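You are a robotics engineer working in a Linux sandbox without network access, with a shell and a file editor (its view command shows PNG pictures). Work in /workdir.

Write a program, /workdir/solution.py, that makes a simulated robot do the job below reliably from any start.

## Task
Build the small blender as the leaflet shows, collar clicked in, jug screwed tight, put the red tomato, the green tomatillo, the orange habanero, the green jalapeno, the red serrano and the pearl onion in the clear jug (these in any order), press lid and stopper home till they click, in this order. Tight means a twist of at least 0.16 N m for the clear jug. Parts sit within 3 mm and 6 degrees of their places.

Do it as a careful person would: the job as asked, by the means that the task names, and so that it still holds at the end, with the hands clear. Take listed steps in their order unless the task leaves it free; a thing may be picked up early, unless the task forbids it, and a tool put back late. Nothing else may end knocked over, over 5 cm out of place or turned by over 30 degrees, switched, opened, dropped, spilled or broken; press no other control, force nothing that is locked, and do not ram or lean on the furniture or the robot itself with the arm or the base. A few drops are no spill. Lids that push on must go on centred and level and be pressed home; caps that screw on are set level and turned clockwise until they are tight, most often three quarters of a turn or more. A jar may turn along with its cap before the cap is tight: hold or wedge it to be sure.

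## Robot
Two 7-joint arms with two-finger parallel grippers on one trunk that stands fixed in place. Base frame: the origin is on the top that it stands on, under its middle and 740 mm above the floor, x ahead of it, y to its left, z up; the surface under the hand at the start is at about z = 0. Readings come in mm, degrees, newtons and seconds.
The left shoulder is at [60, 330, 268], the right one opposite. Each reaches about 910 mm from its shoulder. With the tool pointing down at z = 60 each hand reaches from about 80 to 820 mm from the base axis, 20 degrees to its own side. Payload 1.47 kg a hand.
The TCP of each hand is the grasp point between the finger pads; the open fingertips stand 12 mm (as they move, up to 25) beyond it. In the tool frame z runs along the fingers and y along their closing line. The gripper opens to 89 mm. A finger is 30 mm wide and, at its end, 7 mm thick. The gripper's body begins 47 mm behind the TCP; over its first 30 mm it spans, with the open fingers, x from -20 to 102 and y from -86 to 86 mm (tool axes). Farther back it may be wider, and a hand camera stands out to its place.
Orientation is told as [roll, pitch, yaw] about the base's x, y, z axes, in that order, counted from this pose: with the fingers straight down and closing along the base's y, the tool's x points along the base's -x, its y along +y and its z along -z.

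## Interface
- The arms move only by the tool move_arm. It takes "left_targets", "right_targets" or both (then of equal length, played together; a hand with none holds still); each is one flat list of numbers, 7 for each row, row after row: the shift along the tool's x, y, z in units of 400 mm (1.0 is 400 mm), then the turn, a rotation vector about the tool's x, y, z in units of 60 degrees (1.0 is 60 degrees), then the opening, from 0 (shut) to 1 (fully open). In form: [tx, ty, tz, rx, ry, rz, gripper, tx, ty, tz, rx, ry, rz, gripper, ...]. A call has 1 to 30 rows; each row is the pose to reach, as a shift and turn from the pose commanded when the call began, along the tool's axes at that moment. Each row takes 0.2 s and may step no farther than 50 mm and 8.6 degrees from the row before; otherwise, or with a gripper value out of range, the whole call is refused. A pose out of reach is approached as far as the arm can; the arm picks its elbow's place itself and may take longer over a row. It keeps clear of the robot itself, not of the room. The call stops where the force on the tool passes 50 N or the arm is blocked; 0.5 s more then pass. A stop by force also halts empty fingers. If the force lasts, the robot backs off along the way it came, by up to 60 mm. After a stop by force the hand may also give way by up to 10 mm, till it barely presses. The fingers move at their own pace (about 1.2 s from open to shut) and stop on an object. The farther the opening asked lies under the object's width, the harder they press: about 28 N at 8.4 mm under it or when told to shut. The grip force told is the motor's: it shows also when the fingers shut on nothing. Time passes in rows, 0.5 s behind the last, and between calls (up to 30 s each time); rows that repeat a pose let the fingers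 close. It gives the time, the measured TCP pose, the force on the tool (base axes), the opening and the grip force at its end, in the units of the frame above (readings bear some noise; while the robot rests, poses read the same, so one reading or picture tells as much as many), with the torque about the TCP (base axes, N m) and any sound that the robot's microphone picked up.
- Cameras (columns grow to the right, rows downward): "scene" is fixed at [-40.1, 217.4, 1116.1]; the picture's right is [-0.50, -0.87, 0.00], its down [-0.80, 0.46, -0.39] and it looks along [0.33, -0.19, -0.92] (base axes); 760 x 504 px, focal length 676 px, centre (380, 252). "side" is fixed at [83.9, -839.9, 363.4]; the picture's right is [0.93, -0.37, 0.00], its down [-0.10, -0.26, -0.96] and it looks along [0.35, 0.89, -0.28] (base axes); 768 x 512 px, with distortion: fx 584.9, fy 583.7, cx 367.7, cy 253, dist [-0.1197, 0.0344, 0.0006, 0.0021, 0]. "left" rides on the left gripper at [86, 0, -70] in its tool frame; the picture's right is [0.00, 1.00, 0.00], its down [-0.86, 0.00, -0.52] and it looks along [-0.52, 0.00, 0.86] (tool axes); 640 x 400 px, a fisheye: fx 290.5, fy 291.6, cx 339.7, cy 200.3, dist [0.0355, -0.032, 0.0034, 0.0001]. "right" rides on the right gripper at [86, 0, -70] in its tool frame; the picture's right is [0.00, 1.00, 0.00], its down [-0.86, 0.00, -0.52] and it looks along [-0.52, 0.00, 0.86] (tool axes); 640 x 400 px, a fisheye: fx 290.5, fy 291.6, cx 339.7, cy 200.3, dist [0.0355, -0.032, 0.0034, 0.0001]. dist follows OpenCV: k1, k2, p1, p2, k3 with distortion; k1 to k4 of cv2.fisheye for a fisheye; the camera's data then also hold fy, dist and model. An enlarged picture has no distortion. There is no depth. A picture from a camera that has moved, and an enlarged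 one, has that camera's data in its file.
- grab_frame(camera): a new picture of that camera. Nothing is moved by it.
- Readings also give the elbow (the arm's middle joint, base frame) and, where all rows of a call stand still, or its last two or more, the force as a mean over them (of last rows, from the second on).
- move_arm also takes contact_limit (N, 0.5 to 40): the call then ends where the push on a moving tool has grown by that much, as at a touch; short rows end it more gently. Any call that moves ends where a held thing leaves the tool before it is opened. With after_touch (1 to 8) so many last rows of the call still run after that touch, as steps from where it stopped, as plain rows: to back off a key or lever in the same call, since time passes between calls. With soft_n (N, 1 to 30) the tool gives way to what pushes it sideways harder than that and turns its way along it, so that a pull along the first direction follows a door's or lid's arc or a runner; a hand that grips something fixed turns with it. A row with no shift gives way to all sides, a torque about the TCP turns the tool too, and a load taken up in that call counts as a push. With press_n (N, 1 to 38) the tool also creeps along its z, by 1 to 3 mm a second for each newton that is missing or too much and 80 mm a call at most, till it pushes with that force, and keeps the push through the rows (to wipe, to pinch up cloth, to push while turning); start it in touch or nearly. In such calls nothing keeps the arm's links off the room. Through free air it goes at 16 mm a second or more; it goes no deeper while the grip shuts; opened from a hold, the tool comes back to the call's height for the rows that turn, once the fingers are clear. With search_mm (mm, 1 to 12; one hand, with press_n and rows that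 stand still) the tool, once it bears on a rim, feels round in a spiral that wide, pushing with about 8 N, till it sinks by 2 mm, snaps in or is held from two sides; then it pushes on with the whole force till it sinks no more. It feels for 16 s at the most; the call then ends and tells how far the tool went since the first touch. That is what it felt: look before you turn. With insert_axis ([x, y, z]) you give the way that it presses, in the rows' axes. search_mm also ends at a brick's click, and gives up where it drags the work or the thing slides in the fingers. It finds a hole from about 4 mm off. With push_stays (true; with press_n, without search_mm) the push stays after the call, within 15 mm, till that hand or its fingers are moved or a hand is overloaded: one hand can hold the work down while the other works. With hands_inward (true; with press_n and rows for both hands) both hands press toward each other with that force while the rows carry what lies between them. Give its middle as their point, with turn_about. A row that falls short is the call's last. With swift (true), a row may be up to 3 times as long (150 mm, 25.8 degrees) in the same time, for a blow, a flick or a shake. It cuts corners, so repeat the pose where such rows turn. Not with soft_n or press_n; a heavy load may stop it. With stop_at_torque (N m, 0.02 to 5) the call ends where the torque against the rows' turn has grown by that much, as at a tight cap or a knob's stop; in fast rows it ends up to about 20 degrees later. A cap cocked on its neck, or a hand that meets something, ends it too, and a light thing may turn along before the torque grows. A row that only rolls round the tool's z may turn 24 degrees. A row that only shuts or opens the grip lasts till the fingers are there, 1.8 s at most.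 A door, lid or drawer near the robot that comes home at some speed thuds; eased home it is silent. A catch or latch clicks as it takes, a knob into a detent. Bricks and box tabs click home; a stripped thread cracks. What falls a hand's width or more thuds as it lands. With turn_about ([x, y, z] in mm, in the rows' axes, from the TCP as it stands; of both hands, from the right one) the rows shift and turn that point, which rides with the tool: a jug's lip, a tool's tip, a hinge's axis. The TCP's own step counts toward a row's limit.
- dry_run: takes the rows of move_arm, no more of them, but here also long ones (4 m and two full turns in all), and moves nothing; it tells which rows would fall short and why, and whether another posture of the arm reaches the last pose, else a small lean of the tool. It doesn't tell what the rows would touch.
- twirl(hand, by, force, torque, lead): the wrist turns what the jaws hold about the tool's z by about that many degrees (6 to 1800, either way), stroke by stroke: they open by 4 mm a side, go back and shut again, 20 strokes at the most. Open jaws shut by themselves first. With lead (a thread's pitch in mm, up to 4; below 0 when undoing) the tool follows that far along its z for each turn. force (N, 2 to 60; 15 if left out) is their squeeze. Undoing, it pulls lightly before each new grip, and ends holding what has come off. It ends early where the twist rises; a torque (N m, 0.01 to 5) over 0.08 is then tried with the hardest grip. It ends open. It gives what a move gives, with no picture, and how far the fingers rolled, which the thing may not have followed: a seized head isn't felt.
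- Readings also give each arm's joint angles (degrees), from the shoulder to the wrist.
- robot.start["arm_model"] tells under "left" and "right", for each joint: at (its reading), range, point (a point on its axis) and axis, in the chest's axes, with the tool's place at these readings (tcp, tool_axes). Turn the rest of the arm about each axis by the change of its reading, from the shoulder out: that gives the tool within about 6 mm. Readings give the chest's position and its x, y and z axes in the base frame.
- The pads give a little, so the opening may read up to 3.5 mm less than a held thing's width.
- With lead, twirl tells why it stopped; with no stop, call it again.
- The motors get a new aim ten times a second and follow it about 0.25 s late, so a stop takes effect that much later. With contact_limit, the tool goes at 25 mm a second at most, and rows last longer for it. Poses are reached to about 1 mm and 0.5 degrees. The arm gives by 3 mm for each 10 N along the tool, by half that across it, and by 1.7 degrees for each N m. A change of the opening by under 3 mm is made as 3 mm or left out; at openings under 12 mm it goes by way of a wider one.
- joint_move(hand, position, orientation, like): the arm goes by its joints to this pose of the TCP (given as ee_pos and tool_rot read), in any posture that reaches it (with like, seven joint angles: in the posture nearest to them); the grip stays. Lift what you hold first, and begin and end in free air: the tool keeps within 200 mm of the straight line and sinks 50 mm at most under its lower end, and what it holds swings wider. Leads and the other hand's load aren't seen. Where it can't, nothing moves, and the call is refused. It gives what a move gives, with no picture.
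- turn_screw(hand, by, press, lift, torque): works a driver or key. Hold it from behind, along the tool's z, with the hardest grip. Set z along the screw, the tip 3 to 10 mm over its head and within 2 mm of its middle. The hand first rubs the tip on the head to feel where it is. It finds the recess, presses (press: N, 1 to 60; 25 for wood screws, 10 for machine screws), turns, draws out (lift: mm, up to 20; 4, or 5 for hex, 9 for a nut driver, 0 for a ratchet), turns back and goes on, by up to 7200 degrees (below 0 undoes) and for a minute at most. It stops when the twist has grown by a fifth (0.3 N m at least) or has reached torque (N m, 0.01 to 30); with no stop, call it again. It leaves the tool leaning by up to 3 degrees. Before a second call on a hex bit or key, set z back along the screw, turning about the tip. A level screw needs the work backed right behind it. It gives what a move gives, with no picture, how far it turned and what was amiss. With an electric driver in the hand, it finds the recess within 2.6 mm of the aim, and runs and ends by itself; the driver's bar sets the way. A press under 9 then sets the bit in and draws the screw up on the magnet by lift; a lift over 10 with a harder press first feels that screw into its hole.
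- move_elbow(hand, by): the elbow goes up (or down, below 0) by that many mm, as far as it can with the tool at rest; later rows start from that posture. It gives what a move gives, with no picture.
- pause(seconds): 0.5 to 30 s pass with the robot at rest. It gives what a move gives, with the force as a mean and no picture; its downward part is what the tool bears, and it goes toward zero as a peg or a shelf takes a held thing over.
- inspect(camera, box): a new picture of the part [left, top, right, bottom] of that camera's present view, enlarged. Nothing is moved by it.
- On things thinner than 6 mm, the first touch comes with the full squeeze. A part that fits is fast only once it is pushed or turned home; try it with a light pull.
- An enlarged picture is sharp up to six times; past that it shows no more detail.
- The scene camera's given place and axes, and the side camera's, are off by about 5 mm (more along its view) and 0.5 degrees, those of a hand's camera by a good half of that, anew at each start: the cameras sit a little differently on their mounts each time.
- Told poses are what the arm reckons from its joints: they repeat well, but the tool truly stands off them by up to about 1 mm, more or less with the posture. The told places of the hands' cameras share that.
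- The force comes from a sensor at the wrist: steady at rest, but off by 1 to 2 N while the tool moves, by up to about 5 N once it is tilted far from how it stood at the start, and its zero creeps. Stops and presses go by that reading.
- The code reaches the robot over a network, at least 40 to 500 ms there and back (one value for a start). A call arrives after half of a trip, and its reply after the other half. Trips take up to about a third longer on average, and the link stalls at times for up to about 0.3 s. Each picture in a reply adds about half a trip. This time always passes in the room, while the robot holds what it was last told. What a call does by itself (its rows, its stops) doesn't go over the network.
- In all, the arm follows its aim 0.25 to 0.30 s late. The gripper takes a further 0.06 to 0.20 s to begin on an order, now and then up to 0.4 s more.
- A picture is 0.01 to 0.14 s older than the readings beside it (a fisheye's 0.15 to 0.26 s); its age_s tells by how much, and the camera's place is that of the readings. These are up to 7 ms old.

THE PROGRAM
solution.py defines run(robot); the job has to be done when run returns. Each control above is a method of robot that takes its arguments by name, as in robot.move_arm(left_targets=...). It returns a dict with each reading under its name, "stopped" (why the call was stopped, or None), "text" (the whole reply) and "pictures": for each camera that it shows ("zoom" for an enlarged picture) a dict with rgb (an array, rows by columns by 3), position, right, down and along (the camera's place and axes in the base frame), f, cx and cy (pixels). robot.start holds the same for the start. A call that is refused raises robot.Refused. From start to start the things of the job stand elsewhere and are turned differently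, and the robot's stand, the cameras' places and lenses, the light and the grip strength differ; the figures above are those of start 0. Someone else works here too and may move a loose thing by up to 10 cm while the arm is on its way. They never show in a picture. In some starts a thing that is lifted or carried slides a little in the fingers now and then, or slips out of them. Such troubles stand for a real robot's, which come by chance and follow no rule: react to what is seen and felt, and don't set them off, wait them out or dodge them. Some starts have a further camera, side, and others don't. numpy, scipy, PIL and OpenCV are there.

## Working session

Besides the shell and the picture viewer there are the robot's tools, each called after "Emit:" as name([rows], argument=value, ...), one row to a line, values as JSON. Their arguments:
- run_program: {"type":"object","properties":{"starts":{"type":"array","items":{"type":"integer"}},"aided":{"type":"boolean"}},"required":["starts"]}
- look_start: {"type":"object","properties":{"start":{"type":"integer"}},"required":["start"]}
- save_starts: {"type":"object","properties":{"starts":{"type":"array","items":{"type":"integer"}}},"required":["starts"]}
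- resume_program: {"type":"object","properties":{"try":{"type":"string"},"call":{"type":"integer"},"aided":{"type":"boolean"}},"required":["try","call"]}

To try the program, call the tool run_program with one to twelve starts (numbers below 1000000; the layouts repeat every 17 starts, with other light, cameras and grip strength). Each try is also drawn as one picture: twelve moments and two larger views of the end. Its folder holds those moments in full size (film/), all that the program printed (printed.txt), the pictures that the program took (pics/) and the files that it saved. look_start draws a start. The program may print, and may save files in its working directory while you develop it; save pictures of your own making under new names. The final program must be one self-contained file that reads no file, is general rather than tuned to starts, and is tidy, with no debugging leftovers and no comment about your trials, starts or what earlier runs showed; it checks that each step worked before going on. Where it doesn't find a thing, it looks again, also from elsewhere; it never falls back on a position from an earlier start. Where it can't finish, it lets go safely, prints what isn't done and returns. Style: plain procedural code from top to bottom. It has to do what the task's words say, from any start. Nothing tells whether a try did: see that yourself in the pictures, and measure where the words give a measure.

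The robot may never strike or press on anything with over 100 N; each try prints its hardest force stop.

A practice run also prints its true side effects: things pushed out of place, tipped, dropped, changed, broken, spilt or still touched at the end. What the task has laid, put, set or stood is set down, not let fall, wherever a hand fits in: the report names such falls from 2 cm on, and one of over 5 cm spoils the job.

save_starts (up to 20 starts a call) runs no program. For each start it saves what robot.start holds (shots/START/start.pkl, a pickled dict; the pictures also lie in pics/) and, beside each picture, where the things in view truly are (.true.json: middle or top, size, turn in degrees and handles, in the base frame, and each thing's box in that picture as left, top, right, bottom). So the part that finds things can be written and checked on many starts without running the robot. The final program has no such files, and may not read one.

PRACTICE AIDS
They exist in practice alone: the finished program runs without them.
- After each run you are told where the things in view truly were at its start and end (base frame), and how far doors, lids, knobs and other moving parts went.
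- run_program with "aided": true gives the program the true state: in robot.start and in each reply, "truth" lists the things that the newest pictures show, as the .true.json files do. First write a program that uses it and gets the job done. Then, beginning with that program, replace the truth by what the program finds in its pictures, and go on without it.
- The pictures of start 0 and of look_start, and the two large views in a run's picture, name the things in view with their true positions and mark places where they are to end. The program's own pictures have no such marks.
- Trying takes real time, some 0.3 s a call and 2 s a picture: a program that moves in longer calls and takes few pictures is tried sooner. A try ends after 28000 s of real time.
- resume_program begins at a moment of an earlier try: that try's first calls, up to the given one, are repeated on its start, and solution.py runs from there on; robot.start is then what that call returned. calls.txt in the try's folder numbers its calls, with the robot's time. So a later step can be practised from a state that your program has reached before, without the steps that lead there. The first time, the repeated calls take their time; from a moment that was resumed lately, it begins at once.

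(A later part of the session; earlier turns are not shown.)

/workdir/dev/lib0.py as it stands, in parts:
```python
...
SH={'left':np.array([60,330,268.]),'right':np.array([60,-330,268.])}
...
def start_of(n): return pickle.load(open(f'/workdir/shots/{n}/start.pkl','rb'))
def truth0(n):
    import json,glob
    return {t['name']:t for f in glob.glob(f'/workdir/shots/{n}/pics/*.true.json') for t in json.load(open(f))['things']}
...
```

View /workdir/my/a.png

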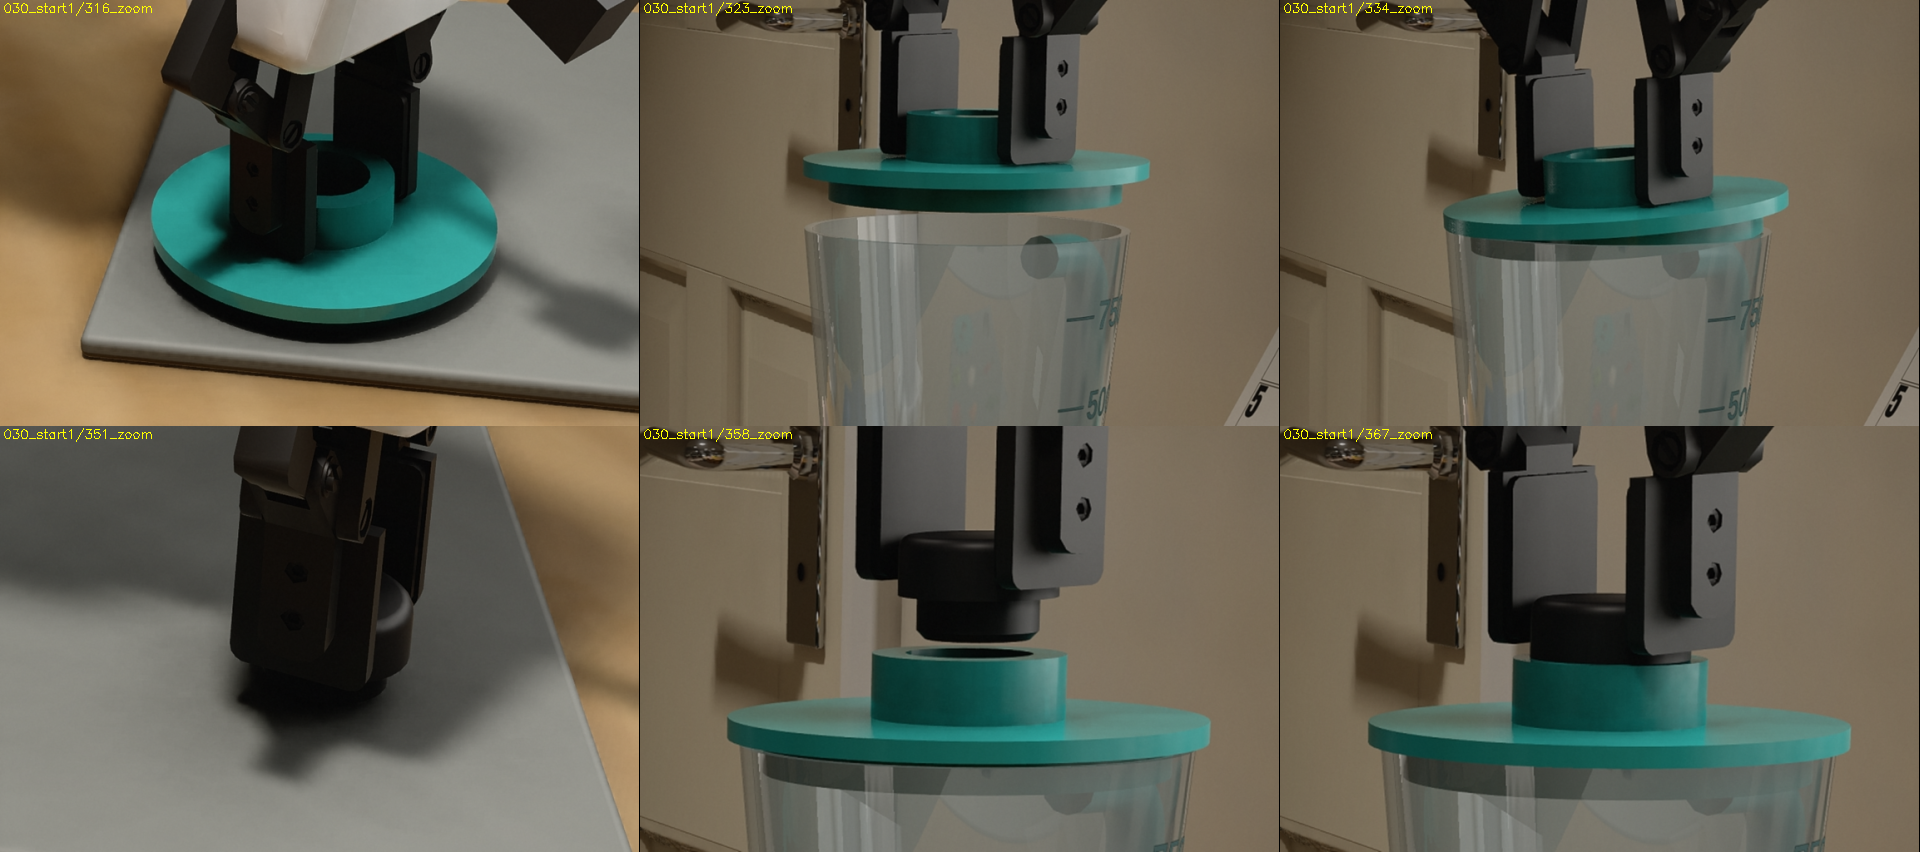

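```bash
cd /workdir && cat > dev/k4.py <<'EOF'
import sys; sys.path.insert(0,'/workdir/dev')
from lib0 import *
N=['teal motor unit','black jug collar','steel rotor','red gasket','clear jug']
V=['red tomato','green tomatillo','orange habanero','green jalapeno','red serrano','pearl onion','teal jug lid','black lid stopper']
for s in range(17):
    T=truth0(s)
    d=lambda n,h:(int(np.linalg.norm((np.array(T[n]['centre'])-SH[h])[:2])) if n in T else -1)
    print(s,'L/R',[(d(n,'left'),d(n,'right')) for n in N],'veg',[d(n,'right') for n in V],'side' in start_of(s)['pictures'], [(T[n]['centre'][2],T[n]['tilt']) for n in N[1:3] if n in T])
EOF
python3 dev/k4.py; cat runs/030_start1/pics/316_zoom.json; cat runs/029_start1/pics/305_right.json | head -c 900
```

```text
0 L/R [(352, 486), (143, 657), (392, 711), (228, 698), (392, 879)] veg [187, 254, 169, 181, 249, 240, 354, 342] True [(14.0, 6), (27.0, 0)]
1 L/R [(610, 375), (330, 389), (490, 563), (348, 465), (418, 656)] veg [224, 233, 293, 375, 381, 301, 313, 420] True [(10.0, 0), (27.0, 0)]
2 L/R [(523, 330), (447, 529), (367, 580), (257, 490), (178, 628)] veg [313, 357, 256, 202, 265, 308, 419, 346] True [(18.0, 0), (27.0, 0)]
3 L/R [(631, 271), (559, 504), (486, 431), (379, 430), (320, 556)] veg [455, 435, 391, 321, 289, 367, 389, 259] True [(18.0, 0), (28.0, 0)]
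4 L/R [(360, 491), (271, 632), (378, 729), (228, 698), (388, 858)] veg [417, 377, 366, 315, 258, 319, 302, 188] True [(18.0, 0), (27.0, 0)]
5 L/R [(629, 256), (400, 571), (388, 396), (306, 446), (286, 624)] veg [337, 365, 404, 482, 502, 426, 455, 553] True [(18.0, 0), (27.0, 0)]
6 L/R [(620, 355), (484, 556), (379, 472), (293, 526), (339, 664)] veg [468, 397, 484, 514, 451, 417, 301, 383] True [(18.0, 0), (27.0, 30)]
7 L/R [(572, 347), (270, 460), (459, 536), (303, 513), (337, 707)] veg [404, 440, 343, 276, 326, 384, 485, 393] True [(14.0, 8), (27.0, 0)]
8 L/R [(569, 310), (371, 373), (223, 508), (303, 442), (410, 607)] veg [236, 252, 305, 385, 396, 318, 336, 440] True [(18.0, 0), (27.0, 0)]
9 L/R [(607, 263), (416, 371), (448, 502), (351, 435), (339, 567)] veg [462, 389, 464, 480, 413, 394, 279, 333] True [(18.0, 0), (27.0, 0)]
10 L/R [(622, 367), (360, 432), (442, 538), (300, 498), (392, 663)] veg [382, 433, 333, 288, 352, 390, 503, 435] True [(18.0, 0), (27.0, 0)]
11 L/R [(688, 354), (550, 476), (322, 560), (358, 438), (494, 674)] veg [426, 423, 357, 278, 272, 353, 409, 281] True [(18.0, 0), (27.0, 0)]
12 L/R [(424, 527), (197, 597), (217, 791), (214, 694), (455, 855)] veg [391, 367, 329, 263, 224, 299, 320, 189] True [(18.0, 0), (27.0, 0)]
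13 L/R [(395, 451), (261, 780), (440, 668), (233, 651), (425, 852)] veg [143, 139, 210, 289, 288, 208, 222, 326] True [(18.0, 0), (27.0, 0)]
14 L/R [(444, 526), (172, 589), (316, 654), (229, 693), (420, 833)] veg [299, 325, 232, 158, 202, 264, 363, 270] True [(14.0, 8), (28.0, 0)]
15 L/R [(358, 609), (193, 700), (258, 862), (248, 793), (356, 802)] veg [218, 227, 288, 368, 375, 295, 308, 414] True [(18.0, 0), (27.0, 0)]
16 L/R [(593, 256), (349, 371), (543, 486), (376, 426), (404, 638)] veg [179, 217, 245, 322, 346, 273, 321, 404] True [(14.0, 6), (27.0, 0)]
{"position": [-12.9, -1160.8, 362.4], "right": [0.9537, -0.3009, 0.0], "down": [-0.0845, -0.2678, -0.9598], "along": [0.2888, 0.9153, -0.2808], "f": 2431.7, "cx": 207.3, "cy": -317.1, "age_s": 0.042}{"position": [439.5, -149.3, 444.7], "right": [0.4338, -0.901, 0.0002], "down": [-0.8994, -0.4329, 0.0613], "along": [-0.055, -0.0268, -0.9981], "f": 290.5, "cx": 339.7, "cy": 200.3, "fy": 291.6, "dist": [0.0355, -0.032, 0.0034, 0.0001], "model": "fisheye", "age_s": 0.189}
```

```bash
cd /workdir && ls && ls dev && ls runs | tail -5 && cat dev/lib0.py
```

```text
dev
mk.sh
my
pics
runs
shots
solution.py
start0
tools_list.py
e1.py
e10.py
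e11.py
e12.py
e13.py
e14.py
e15.py
e16.py
e17.py
e18.py
e19.py
e2.py
e20.py
e21.py
e22.py
e23.py
e3.py
e4.py
e5.py
e6.py
e7.py
e8.py
e9.py
k1.py
k2.py
k3.py
k4.py
lib0.py
mont.py
026_start1
027_start1
028_start1
029_start1
030_start1
import time, pickle, os
import numpy as np, cv2
from scipy.spatial.transform import Rotation as Rot
np.set_printoptions(precision=2, suppress=True, linewidth=200)
R0=np.diag([-1.,1,-1])
S={'r':None,'robot':None,'open':{'left':1.0,'right':1.0}}
def init(robot):
    S['robot']=robot; S['r']=robot.start
    for h in ('left','right'):
        if h+'_grip_width' in robot.start:
            S['open'][h]=min(1,robot.start[h+'_grip_width']/88.8) if robot.start[h+'_grasp_force']<5 else 0
def pose(h):
    r=S['r']
    return np.array(r[h+'_ee_pos'],float), Rot.from_euler('xyz',r[h+'_tool_rot'],degrees=True).as_matrix()@R0
def rz(a): return Rot.from_euler('z',a,degrees=True).as_matrix()
def rot(axis,a): return Rot.from_rotvec(np.array(axis,float)/np.linalg.norm(axis)*np.radians(a)).as_matrix()
def down(yaw=0,pitch=0): return rz(yaw)@rot([0,1,0],pitch)@R0
def call(name,**k):
    r=getattr(S['robot'],name)(**k)
    if 'left_ee_pos' in r:
        S['r']=r
        std=('ee_pos','tool_rot','contact_force','ft_torque','grip_width','grasp_force','joint angles','elbow','mean force')
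        for l in r['text'].split('\n'):
            if not l.startswith(tuple(h+'_'+x for h in ('left','right') for x in std)+('chest','time_s','left joints','right joints','stopped in')): print('   >>',name,l[:300])
    return r
def brief(h,tag=''):
    r=S['r']
    extra=[l for l in r['text'].split('\n') if not l.startswith(('left_','right_','chest','time_s','left joints','right joints','stopped in'))]
    print(f"{tag} t={r['time_s']} {h} p={r[h+'_ee_pos']} r={r[h+'_tool_rot']} F={r[h+'_contact_force']} T={r[h+'_ft_torque']} w={r[h+'_grip_width']} g={r[h+'_grasp_force']} stop={(r['stopped'] or '')[:90]}")
def move(h,p=None,R=None,g=None,step=40,turn=7,hold=0,**k):
    p0,Q=pose(h)
    p=p0 if p is None else np.array(p,float); R=Q if R is None else R
    if g is not None: S['open'][h]=g
    d=Q.T@(p-p0); w=Rot.from_matrix(Q.T@R).as_rotvec(degrees=True)
    n=int(max(1,np.ceil(np.linalg.norm(d)/step),np.ceil(np.linalg.norm(w)/turn)))
    if n+hold>30:
        f=0.5
        move(h,p0+f*(p-p0),Q@Rot.from_rotvec(f*w,degrees=True).as_matrix(),g,step,turn,0,**k)
        if S['r']['stopped']: return S['r']
        return move(h,p,R,g,step,turn,hold,**k)
    rows=[]
    for i in list(range(1,n+1))+[n]*hold:
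        rows+=list(d*i/n/400)+list(w*i/n/60)+[S['open'][h]]
    return call('move_arm',**{h+'_targets':[float(x) for x in rows]},**k)
def grip(h,mm):
    S['open'][h]=float(np.clip(mm/88.8,0,1))
    return call('move_arm',**{h+'_targets':[0,0,0,0,0,0,S['open'][h]]})
def truth(r=None):
    r=r or S['r']
    t=r.get('truth')
    return {x['name']:x for x in (t['things'] if isinstance(t,dict) else t)} if t else {}
def project(c,P):
    P=np.asarray(P,float)-c['position']
    x,y,z=P@c['right'],P@c['down'],P@c['along']
    f,fy=c['f'],c.get('fy',c['f'])
    if c.get('model')=='fisheye':
        r=np.hypot(x,y)+1e-9; t=np.arctan2(r,z); k=c['dist']
        s=t*(1+k[0]*t**2+k[1]*t**4+k[2]*t**6+k[3]*t**8)/r
        x,y=x*s,y*s
    else:
        x,y=x/z,y/z
        if c.get('model')=='radial':
            k=c['dist']; r2=x*x+y*y; s=1+k[0]*r2+k[1]*r2**2+k[4]*r2**3
            x,y=x*s+2*k[2]*x*y+k[3]*(r2+2*x*x),y*s+k[2]*(r2+2*y*y)+2*k[3]*x*y
    return np.stack([c['cx']+f*x,c['cy']+fy*y],-1)
def frame(cam):
    r=call('grab_frame',camera=cam)
    return r['pictures'][cam],r
def zoom(cam,c,P,rad):
    P=np.array(P,float)
    uv=project(c,np.array([P+rad*(a*c['right']+b*c['down']) for a in(-1,1) for b in (-1,1)]))
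    H,W=c['rgb'].shape[:2]
    box=[max(0,uv[:,0].min()),max(0,uv[:,1].min()),min(W,uv[:,0].max()),min(H,uv[:,1].max())]
    r=call('inspect',camera=cam,box=[int(round(b)) for b in box])
    return r['pictures']['zoom']
def tip(w): return 12+np.sqrt(55**2-(35.465-(88.8-w)/2)**2)-42.04
def fk(model,q):
    R=np.eye(3); t=np.zeros(3); pts=[]; axes=[]
    for a0,p,ax,a in zip(model['at'],model['point'],model['axis'],q):
        p=np.array(p); ax=np.array(ax)/np.linalg.norm(ax)
        pts.append(R@p+t); axes.append(R@ax)
        Q=Rot.from_rotvec(ax*np.radians(a-a0)).as_matrix()
        t=t+R@(p-Q@p); R=R@Q
    off=np.array([0,0,268.])
    return R@np.array(model['tcp'])+t+off, R@np.array(model['tool_axes']).T, np.array(pts)+off, np.array(axes)
def rpy(R): return [float(a) for a in Rot.from_matrix(R@R0).as_euler('xyz',degrees=True)]
SH={'left':np.array([60,330,268.]),'right':np.array([60,-330,268.])}
def wrap(a): return (a+180)%360-180
def azim(h,p): return np.degrees(np.arctan2(p[1]-SH[h][1],p[0]-SH[h][0]))
def follow(h,poses,g=None,**k):
    if g is not None: S['open'][h]=g
    i=0
    while i<len(poses):
        p0,Q=pose(h); rows=[]
        for p,R in poses[i:i+30]:
            w=Rot.from_matrix(Q.T@R).as_rotvec(degrees=True)
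            if np.linalg.norm(w)>160: break
            rows+=list(Q.T@(p-p0)/400)+list(w/60)+[S['open'][h]]; i+=1
        r=call('move_arm',**{h+'_targets':[float(x) for x in rows]},**k)
        if r['stopped']: return r
    return r
def ypr(h):
    p,R=pose(h); y=R[:,1]
    yaw=np.degrees(np.arctan2(-y[0],y[1])); Q=rz(-yaw)@R@R0
    return yaw,np.degrees(np.arctan2(Q[0,2],Q[0,0]))
def travel(h,p,yaw,pitch=0,g=None):
    p=np.array(p,float); p0,R=pose(h); y0,pi0=ypr(h)
    a0,a1=azim(h,p0),azim(h,p)
    r0,r1=np.linalg.norm((p0-SH[h])[:2]),np.linalg.norm((p-SH[h])[:2])
    s0=wrap(y0-a0-180); j7=S['r'][h+'_joint angles'][6]*(1 if h=='right' else -1)
    if abs(s0)>120 and s0*j7>0: s0-=360*np.sign(s0)
    s1=wrap(yaw-a1-180)
    n=int(max(1,np.ceil(max(np.linalg.norm([r1-r0,max(r0,r1)*np.radians(a1-a0),p[2]-p0[2]])/40,np.hypot(s1+a1-s0-a0,pitch-pi0)/7))))
    P=[]
    for t in np.arange(1,n+1)/n:
        a=a0+t*(a1-a0); r=r0+t*(r1-r0)
        P.append((np.array([SH[h][0]+r*np.cos(np.radians(a)),SH[h][1]+r*np.sin(np.radians(a)),p0[2]+t*(p[2]-p0[2])]),down(a+180+s0+t*(s1-s0),pi0+t*(pitch-pi0))))
    return follow(h,P,g)
def shift(h,d,**k): return move(h,pose(h)[0]+np.array(d,float),**k)
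def still(h,n,**k): return call('move_arm',**{h+'_targets':[0,0,0,0,0,0,S['open'][h]]*n},**k)
def near_yaw(h,p,yaw,per): 
    c=azim(h,p)+180
    return c+(yaw-c+per/2)%per-per/2
def tr(*names):
    T=truth()
    for n in names:
        if n in T: print('   TRUE',n,T[n]['centre'],T[n]['yaw'],T[n]['tilt'],T[n]['foot_top_z'])
        else: print('   TRUE',n,'-')
def hzoom(h,P,rad):
    p,R=pose(h)
    c=dict(position=p+R@[86,0,-70],right=R[:,1],down=R@[-.856,0,-.517],along=R@[-.517,0,.856],f=290.5,fy=291.6,cx=339.7,cy=200.3,dist=[0.0355,-0.032,0.0034,0.0001],model='fisheye',rgb=np.zeros((400,640,3)))
    return zoom(h,c,P,rad)

def start_of(n): return pickle.load(open(f'/workdir/shots/{n}/start.pkl','rb'))
def truth0(n):
    import json,glob
    return {t['name']:t for f in glob.glob(f'/workdir/shots/{n}/pics/*.true.json') for t in json.load(open(f))['things']}
def force(h): return np.array(S['r'].get(h+'_mean force',S['r'][h+'_contact_force']))
def press(h,forces,name=None,gain=0.3,**k):
    for f in forces:
        F=force(h); d=np.array([F[0],F[1],0])*gain; Q=pose(h)[1]
        r=call('move_arm',**{h+'_targets':(list(map(float,Q.T@d/400))+[0,0,0,S['open'][h]])*4},press_n=f,**k); brief(h,f'press{f}')
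        if name: tr(name)
        if 'snap' in str(r.get('heard')) or 'click' in str(r.get('heard')): return True
def unload(h):
    for i in range(6):
        F=force(h)
        if np.linalg.norm(F)<2: break
        shift(h,F*[0.25,0.25,0.35],step=3,hold=2); brief(h,'unload')
def settle(h,p,R=None,tol=0.35,step=10):
    p=np.array(p,float)
    for i in range(4):
        move(h,p,R,step=step,hold=1)
        if np.linalg.norm(pose(h)[0]-p)<tol: break
def unit(v): v=np.array(v,float); return v/np.linalg.norm(v)
def jug_true():
    from scipy.optimize import least_squares
    T=truth(); j=T['clear jug']; c=np.array(j['centre']); k=np.array(T['mini jug top']['centre'])
    best=None
    for a0 in range(0,360,60):
        Ri=rz(a0)@rot([1,0,0],j['tilt']+1)
        def res(w):
            R=Rot.from_rotvec(w).as_matrix()@Ri
            return np.r_[R@[23.5,0,42.5]-(c-k), wrap(np.degrees(np.arctan2(R[1,0],R[0,0]))-j['yaw']), np.degrees(np.arccos(np.clip(R[2,2],-1,1)))-j['tilt'], (np.abs(R[2])@[152,105,149]-np.diff(j['foot_top_z'])[0])]
        s=least_squares(res,np.zeros(3))
        if best is None or s.cost<best[0]: best=(s.cost,Rot.from_rotvec(s.x).as_matrix()@Ri)
    R=best[1]
    return ((c-R@[23.5,0,74.5])+(k-R@[0,0,32]))/2,R
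def jrep(h,tag):
    try:
        b,R=jug_true(); p,Q=pose(h)
        print(tag,'jug foot',b,'axis',R[:,2],'yaw',truth()['clear jug']['yaw'],'tilt',truth()['clear jug']['tilt'],'| in tool',Q.T@(b-p),Q.T@R[:,2])
    except KeyError as e: print(tag,'no truth',e)
    brief(h,tag)
def jug_true(Ri=None):
    from scipy.optimize import least_squares
    T=truth(); j=T['clear jug']; c=np.array(j['centre'])
    if Ri is None: Ri=rz(j['yaw']+2)@rot([1,0,0],85)@rz(-25)
    def res(w):
        R=Rot.from_rotvec(w).as_matrix()@Ri
        return np.r_[w*3, wrap(np.degrees(np.arctan2(R[1,0],R[0,0]))-j['yaw']), np.degrees(np.arccos(np.clip(R[2,2],-1,1)))-j['tilt'], (np.abs(R[2])@[152,105,149]-np.diff(j['foot_top_z'])[0])]
    s=least_squares(res,np.zeros(3)); R=Rot.from_rotvec(s.x).as_matrix()@Ri
    return c-R@[22.7,0,75],R
def jrep(h,tag):
    try:
        p,Q=pose(h)
        b,R=jug_true(Q@S['jin'] if S.get('jin') is not None else None)
        print(tag,'jug foot',b,'axis',R[:,2],'yaw',truth()['clear jug']['yaw'],'tilt',truth()['clear jug']['tilt'],'| in tool',Q.T@(b-p),Q.T@R[:,2])
    except KeyError as e: print(tag,'no truth',e); b=R=None
    brief(h,tag)
    return b,R
def orbit(h,C,by,step=5,dz=0,hold=0,**k):
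    p,Q=pose(h); n=int(np.ceil(abs(by)/step)); rows=[]
    for i in list(range(1,n+1))+[n]*hold:
        rows+=list(Q.T@[0,0,dz*i/n]/400)+list(Q.T@[0,0,by*i/n]/60)+[S['open'][h]]
    if 'press_n' in k: k['insert_axis']=[float(x) for x in Q.T@[0,0,-1]]
    return call('move_arm',**{h+'_targets':[float(x) for x in rows]},turn_about=[float(x) for x in Q.T@(np.array(C)-p)],**k)
def axtq(h,C):
    r=S['r']; return (np.array(r[h+'_ft_torque'])+np.cross((pose(h)[0]-C)/1000,r[h+'_contact_force']))
def turnm(ax,a):
    x,y,z=ax; c,s=np.cos(a),np.sin(a); t=1-c
    return np.array([[c+x*x*t,x*y*t-z*s,x*z*t+y*s],[x*y*t+z*s,c+y*y*t,y*z*t-x*s],[x*z*t-y*s,y*z*t+x*s,c+z*z*t]])
ARM={}
def load_arms(st):
    for h in ('left','right'):
        m=st['arm_model'][h]; p,R,pts,ax=fk(m,np.zeros(7)); ARM[h]=dict(p=p,R=R,pts=pts,ax=ax,rng=np.array(m['range']))
def fkq(h,q):
    m=ARM[h]; R=np.eye(3); t=np.zeros(3); pts=np.empty((7,3)); axes=np.empty((7,3))
    for i in range(7):
        p=m['pts'][i]; pts[i]=R@p+t; axes[i]=R@m['ax'][i]
        R=R@turnm(m['ax'][i],np.radians(q[i])); t=pts[i]-R@p
    return R@m['p']+t,R@m['R'],pts,axes
def ik(h,p,R,q,pull=0.0,n=40):
    q=np.array(q,float); lo,hi=ARM[h]['rng'].T
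    for it in range(n):
        p0,R0_,pts,ax=fkq(h,q)
        e=np.r_[p-p0,Rot.from_matrix(R@R0_.T).as_rotvec()*200]
        err=np.linalg.norm(e)
        if err<0.3 and (not pull or it>12): break
        J=np.vstack([np.cross(ax,p0-pts).T,ax.T*200])
        Ji=J.T@np.linalg.inv(J@J.T+np.eye(6)*100)
        dq=Ji@(e*min(1,150/max(err,1e-9)))
        if pull and it<n-10: dq+=(np.eye(7)-np.linalg.pinv(J)@J)@np.radians(-q*[0,0,1,0,0.3,0,0.1])*pull
        q=np.clip(q+np.degrees(dq),lo+4,hi-4)
    return q,err
def seed(h,p,R):
    s=1 if h=='right' else -1; a=azim(h,p); yaw=np.degrees(np.arctan2(-R[0,1],R[1,1]))
    return np.array([s*a,10,0,100,0,70,np.clip(s*wrap(a+180-yaw),-160,160)])
def joints(h): return np.array(S['r'][h+'_joint angles'])
def jmove(h,p,R,q=None):
    p=np.array(p,float)
    if q is None: q,err=ik(h,p,R,seed(h,p,R),0.3); print('ik',q,err)
    r=call('joint_move',hand=h,position=[float(x) for x in p],orientation=rpy(R),like=[float(x) for x in q]); brief(h,'jmove'); print('   q',joints(h))
    return r
def gentle(h,w,goal=3.0):
    for i in range(14):
        S['open'][h]=w/88.8
        call('move_arm',**{h+'_targets':[0,0,0,0,0,0,(w+3.4)/88.8,0,0,0,0,0,0,w/88.8]})
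        f=S['r'][h+'_grasp_force']; print(f'   gentle {w:.1f} w={S["r"][h+"_grip_width"]} f={f} t={S["r"]["time_s"]}')
        if f>=goal: return True
        w-=1.5 if f<0.7 else max(0.4,(goal+1-f)/2.8)
```

View /workdir/start0/pics/000_scene.png

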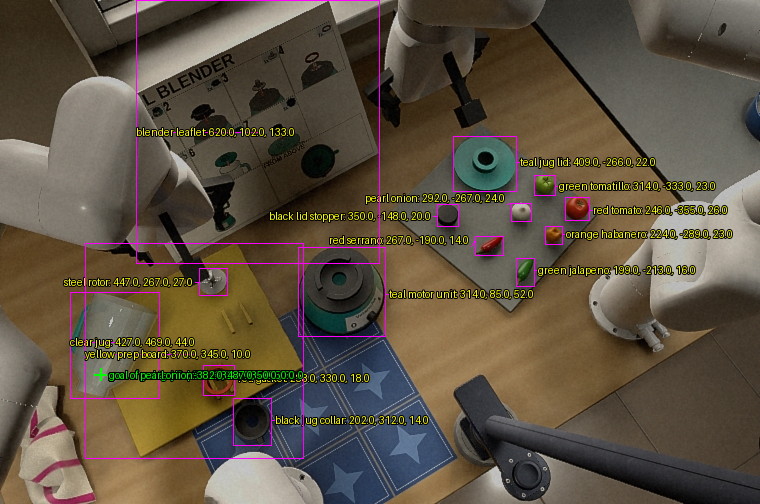

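```bash
cd /workdir && for e in e12 e15 e20 e22 e23; do echo "#### $e"; cat dev/$e.py; done; cat dev/mont.py; cat mk.sh
```

```text
#### e12
def run(robot):
    init(robot); T=truth0(1); h='left'; side=start_of(1)['pictures']['side']
    M=np.array([401.6,-173,103])
    shift(h,[0,0,30])
    def rep(tag):
        t=truth()['red gasket']; print(tag,'g',S['r']['left_grasp_force'],'w',S['r']['left_grip_width'],t['centre'],t['tilt'],t['foot_top_z'],pose(h)[0],force(h))
    # inside
    C=np.array(truth()['red gasket']['centre']); grip(h,2)
    settle(h,[C[0],C[1],22+tip(2)],tol=0.7); shift(h,[0,0,-9],step=1.5,contact_limit=1.5); rep('in touch')
    for w in (8,12,16): grip(h,w); rep('in open')
    shift(h,[0,0,12],step=3); rep('in lift'); hzoom(h,pose(h)[0]-[0,0,20],35); zoom('side',side,C+[0,0,10],35)
    shift(h,[0,0,-9],step=3); grip(h,2); rep('in rel'); shift(h,[0,0,20])
    # wall
    th=28; R=down(95,th); rho=3
    corner=np.array([-12*np.sign((R@[-1,0,0])[2]*-1),0,tip(6)-rho])
    off=R@corner-[0,0,rho]
    C=np.array(truth()['red gasket']['centre']); y=R[:,1]; x=np.cross(y,[0,0,1]); x*=np.sign(x@off*0+x@(R@[corner[0],0,0]))
    P=C+y*21+x*3; P[2]=16
    print(off,P)
    move(h,P-off+[0,0,15],R,g=14/88.8); settle(h,P-off+[0,0,5],R,tol=0.6); shift(h,[0,0,-5],step=1.5,contact_limit=1.5); rep('w low'); print((pose(h)[0]+off))
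    zoom('side',side,C+[0,0,10],35); hzoom(h,C,35)
    grip(h,0); rep('w grip'); shift(h,[0,0,12],step=3); rep('w lift'); hzoom(h,C+[0,0,12],35); zoom('side',side,C+[0,0,10],35)
    shift(h,[0,0,140]); rep('w up'); p,R=pose(h); o=R.T@(np.array(truth()['red gasket']['centre'])-p); print('in tool',o)
    R=down(120,th)
    travel(h,M+[0,0,60]-R@o,120,th); settle(h,M+[0,0,27]-R@o,R); rep('above'); hzoom(h,M+[0,0,15],40)
    shift(h,[0,0,-18],step=2,contact_limit=1.5); rep('touch'); zoom('side',side,M+[0,0,15],45)
    shift(h,[0,0,2]); grip(h,11); rep('open'); shift(h,[0,0,50]); hzoom(h,M,45); rep('end'); tr('steel rotor')
#### e15
def run(robot):
    init(robot); h='left'; side=start_of(1)['pictures']['side']
    M=np.array([401.6,-173,103])
    shift(h,[0,0,80]); frame('scene'); still(h,1)
    b,J=jug_true(); a=J[:,2]; print(b,J)
    u=unit(np.cross(a,[0,0,1])); u*=-np.sign(u@J[:,0]); t=unit(np.cross(u,a)); t*=np.sign(t[2])
    ta=np.radians(6.5); w=a*np.cos(ta)+u*np.sin(ta); n=u*np.cos(ta)-a*np.sin(ta)
    be=np.radians(45); z=-w*np.cos(be)-t*np.sin(be); x=-w*np.sin(be)+t*np.cos(be); R=np.array([x,np.cross(z,x),z]).T
    P=b+a*149+u*48-w*4+t*1
    print(P,rpy(R))
    travel(h,P-z*70+[0,0,110],np.degrees(np.arctan2(-R[0,1],R[1,1])),0,g=36/88.8); brief(h)
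    move(h,P-z*70,R); jrep(h,'pre'); frame('left'); frame('side')
    move(h,P,R,contact_limit=3,step=10); jrep(h,'in')
    frame('left'); zoom('side',side,P,120)
    grip(h,0); b,J=jrep(h,'grip'); S['jin']=pose(h)[1].T@J; frame('left'); zoom('side',side,P,120)
    shift(h,[0,0,30],step=8,hold=2); jrep(h,'lift')
    shift(h,[0,0,150],step=20,hold=2); jrep(h,'lift'); frame('left')
    b,J=jrep(h,'x'); ax=np.cross(J[:,2],[0,0,1]); Q=rot(ax,np.degrees(np.arccos(J[2,2])))
    move(h,None,Q@pose(h)[1],turn=5,hold=2); jrep(h,'upright'); frame('left'); frame('side')
#### e20
def run(robot):
    init(robot); h='left'; side=start_of(1)['pictures']['side']; load_arms(start_of(1))
    M=np.array([401.6,-173,112])
    p,Q=pose(h); S['jin']=Q.T@rz(-47); S['open'][h]=0
    print(joints(h),joints('right'))
    grip(h,30); still(h,5); jrep(h,'open')
    shift(h,pose(h)[1]@[0,0,-70]); jrep(h,'away'); print(joints(h))
    shift(h,[0,0,80]); print(joints(h))
    jmove(h,[350,300,380],down(170))
    h='right'; az=azim(h,M); print(az)
    def pinch(phi,sg):
        u=rz(phi)@[1,0,0]; z=-(np.array([0,0,1])*np.cos(np.radians(5))+u*np.sin(np.radians(5))); x=sg*np.cross([0,0,1],u)
        return M+u*49.8+[0,0,145-2],np.array([x,np.cross(z,x),z]).T
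    yaw=az+180+140; P,R=pinch(yaw+90,1); print(rpy(R),yaw)
    grip(h,30); jmove(h,P+[0,0,120],R); frame('right')
    settle(h,P,R,step=20); print(joints(h)); grip(h,0); brief(h,'grip'); tr('clear jug'); still(h,3); print('   tq',axtq(h,M),force(h))
    for i in range(14):
        r=orbit(h,M,-20,step=4,hold=2,press_n=2,soft_n=2,stop_at_torque=0.2); brief(h,f'turn{i}'); tr('clear jug','red gasket','teal motor unit'); print('   tq',axtq(h,M),joints(h))
        if r['stopped']: break
#### e22
def run(robot):
    init(robot); side=start_of(1)['pictures']['side']; load_arms(start_of(1)); T=truth0(1)
    h='right'; M=np.array([399,-169.3,112]); S['open'][h]=0
    grip(h,30); shift(h,[0,0,110]); az=azim(h,M); jmove(h,M+[0,0,230],down(az+180))
    for n in ('red tomato','green tomatillo','pearl onion','orange habanero','green jalapeno','red serrano'):
        C=np.array(T[n]['centre']); w=T[n]['size'][1]
        yaw=near_yaw(h,C,T[n]['yaw'],180) if w<25 else azim(h,C)+180
        travel(h,C+[0,0,300],yaw,0,g=(w+14)/88.8); move(h,C+[0,0,70]); P=C.copy(); P[2]=max(8+2+tip(w),C[2]-8+tip(w)); move(h,P,step=15); brief(h,n)
        gentle(h,w+1.5)
        shift(h,[0,0,290]); brief(h,'up'); tr(n)
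        travel(h,M+[0,0,200],az+180,0); move(h,M+[0,0,141.6-27+(42-w)*-0.2],step=20,hold=1)
        brief(h,'low'); tr(n); grip(h,w+4); still(h,4); brief(h,'rel'); tr(n); move(h,M+[0,0,200])
    zoom('side',side,M+[0,0,80],100); move(h,M+[0,0,230],down(az+180,28)); frame('right'); hzoom(h,M+[0,0,100],70)
#### e23
def run(robot):
    init(robot); side=start_of(1)['pictures']['side']; load_arms(start_of(1)); T=truth0(1)
    h='right'; M=np.array([399,-169.3,0]); az=azim(h,M)
    C=np.array(T['teal jug lid']['centre']); yaw=azim(h,C)+180
    travel(h,C+[0,0,300],yaw,0,g=64/88.8); move(h,C+[0,0,70]); settle(h,[C[0],C[1],30+tip(64)]); shift(h,[0,0,-14],step=2,contact_limit=2); brief(h,'lid touch'); print(pose(h)[0][2]-tip(64))
    shift(h,[0,0,tip(46)-tip(64)+0.7],hold=1); grip(h,0); brief(h,'lid grip'); zoom('side',side,C,70)
    shift(h,[0,0,290]); brief(h,'up'); tr('teal jug lid')
    travel(h,M+[0,0,320],az+180,0); settle(h,M+[1.5,0,300]); tr('teal jug lid'); zoom('side',side,M+[0,0,260],70)
    shift(h,[0,0,-25],step=2,contact_limit=2); brief(h,'touch'); tr('teal jug lid')
    for f in (4,8,12,16,20,25,30,35):
        r=still(h,4,press_n=f,soft_n=2); brief(h,f'press{f}'); tr('teal jug lid')
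        if r.get('heard'): break
    zoom('side',side,M+[0,0,260],70); unload(h); grip(h,62); shift(h,[0,0,50]); tr('teal jug lid','clear jug','black jug collar')
    C=np.array(T['black lid stopper']['centre']); yaw=azim(h,C)+180
    travel(h,C+[0,0,300],yaw,0,g=56/88.8); move(h,C+[0,0,70]); settle(h,[C[0],C[1],32-11+tip(38)]); grip(h,0); brief(h,'stopper grip');  zoom('side',side,C,50)
    shift(h,[0,0,290]); brief(h,'up'); tr('black lid stopper')
    travel(h,M+[0,0,340],az+180,0); settle(h,M+[1,0,315]); tr('black lid stopper'); zoom('side',side,M+[0,0,280],50)
    shift(h,[0,0,-25],step=2,contact_limit=2); brief(h,'touch'); tr('black lid stopper')
    for f in (4,8,12,16,20,25,30,35):
        r=still(h,4,press_n=f,soft_n=2); brief(h,f'press{f}'); tr('black lid stopper')
        if r.get('heard'): break
    zoom('side',side,M+[0,0,280],50); unload(h); grip(h,62); shift(h,[0,0,50]); tr('teal jug lid','clear jug','black lid stopper')
import sys,glob,cv2,numpy as np
# usage: mont.py out cols width files...
out,cols,w=sys.argv[1],int(sys.argv[2]),int(sys.argv[3])
ims=[]
for f in sys.argv[4:]:
    i=cv2.imread(f); h=int(w*2/3)
    s=min(w/i.shape[1],h/i.shape[0]); i=cv2.resize(i,None,fx=s,fy=s,interpolation=cv2.INTER_AREA)
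    c=np.zeros((h,w,3),np.uint8); c[:i.shape[0],:i.shape[1]]=i[:h,:w]
    cv2.putText(c,'/'.join(f.split('/')[-3:]).replace('pics/','').replace('.png',''),(3,12),0,0.42,(0,255,255),1); ims.append(c)
while len(ims)%cols: ims.append(np.zeros_like(ims[0]))
cv2.imwrite(out,np.vstack([np.hstack(ims[i:i+cols]) for i in range(0,len(ims),cols)]))
#!/bin/bash
cd /workdir; cat dev/lib0.py dev/$1.py > solution.py
```

```bash
cd /workdir && python3 - <<'E'
import json,glob,numpy as np
names=['teal motor unit','black jug collar','steel rotor','red gasket','clear jug','teal jug lid','black lid stopper','red tomato','green tomatillo','orange habanero','green jalapeno','red serrano','pearl onion','blender leaflet']
for s in range(17):
    T={t['name']:t for f in glob.glob(f'shots/{s}/pics/*.true.json') for t in json.load(open(f))['things']}
    if s==0: print(list(T)); print(T['clear jug'])
    print(s,' '.join(f"{n.split()[-1][:4]}({T[n]['centre'][0]:.0f},{T[n]['centre'][1]:.0f}|{T[n]['yaw']:.0f})" for n in T if n.split()[-1] in('unit','collar','rotor','gasket','jug','lid','stopper','leaflet','tomato','tomatillo','habanero','jalapeno','serrano','onion')))
E
```

```text
['teal motor unit', 'steel rotor', 'red gasket', 'black jug collar', 'clear jug', 'red tomato', 'mini jug', 'green tomatillo', 'orange habanero', 'green jalapeno', 'red serrano', 'pearl onion', 'teal jug lid', 'black lid stopper', 'yellow prep board', 'blender leaflet']
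{'name': 'clear jug', 'centre': [427.0, 469.0, 44.0], 'size': [152.0, 105.0, 149.0], 'yaw': 42.0, 'tilt': 85, 'foot_top_z': [-45.0, 132.0], 'box': [412, 79, 533, 202]}Traceback (most recent call last):
  File "<stdin>", line 6, in <module>
  File "<stdin>", line 6, in <genexpr>
KeyError: 'centre'
```

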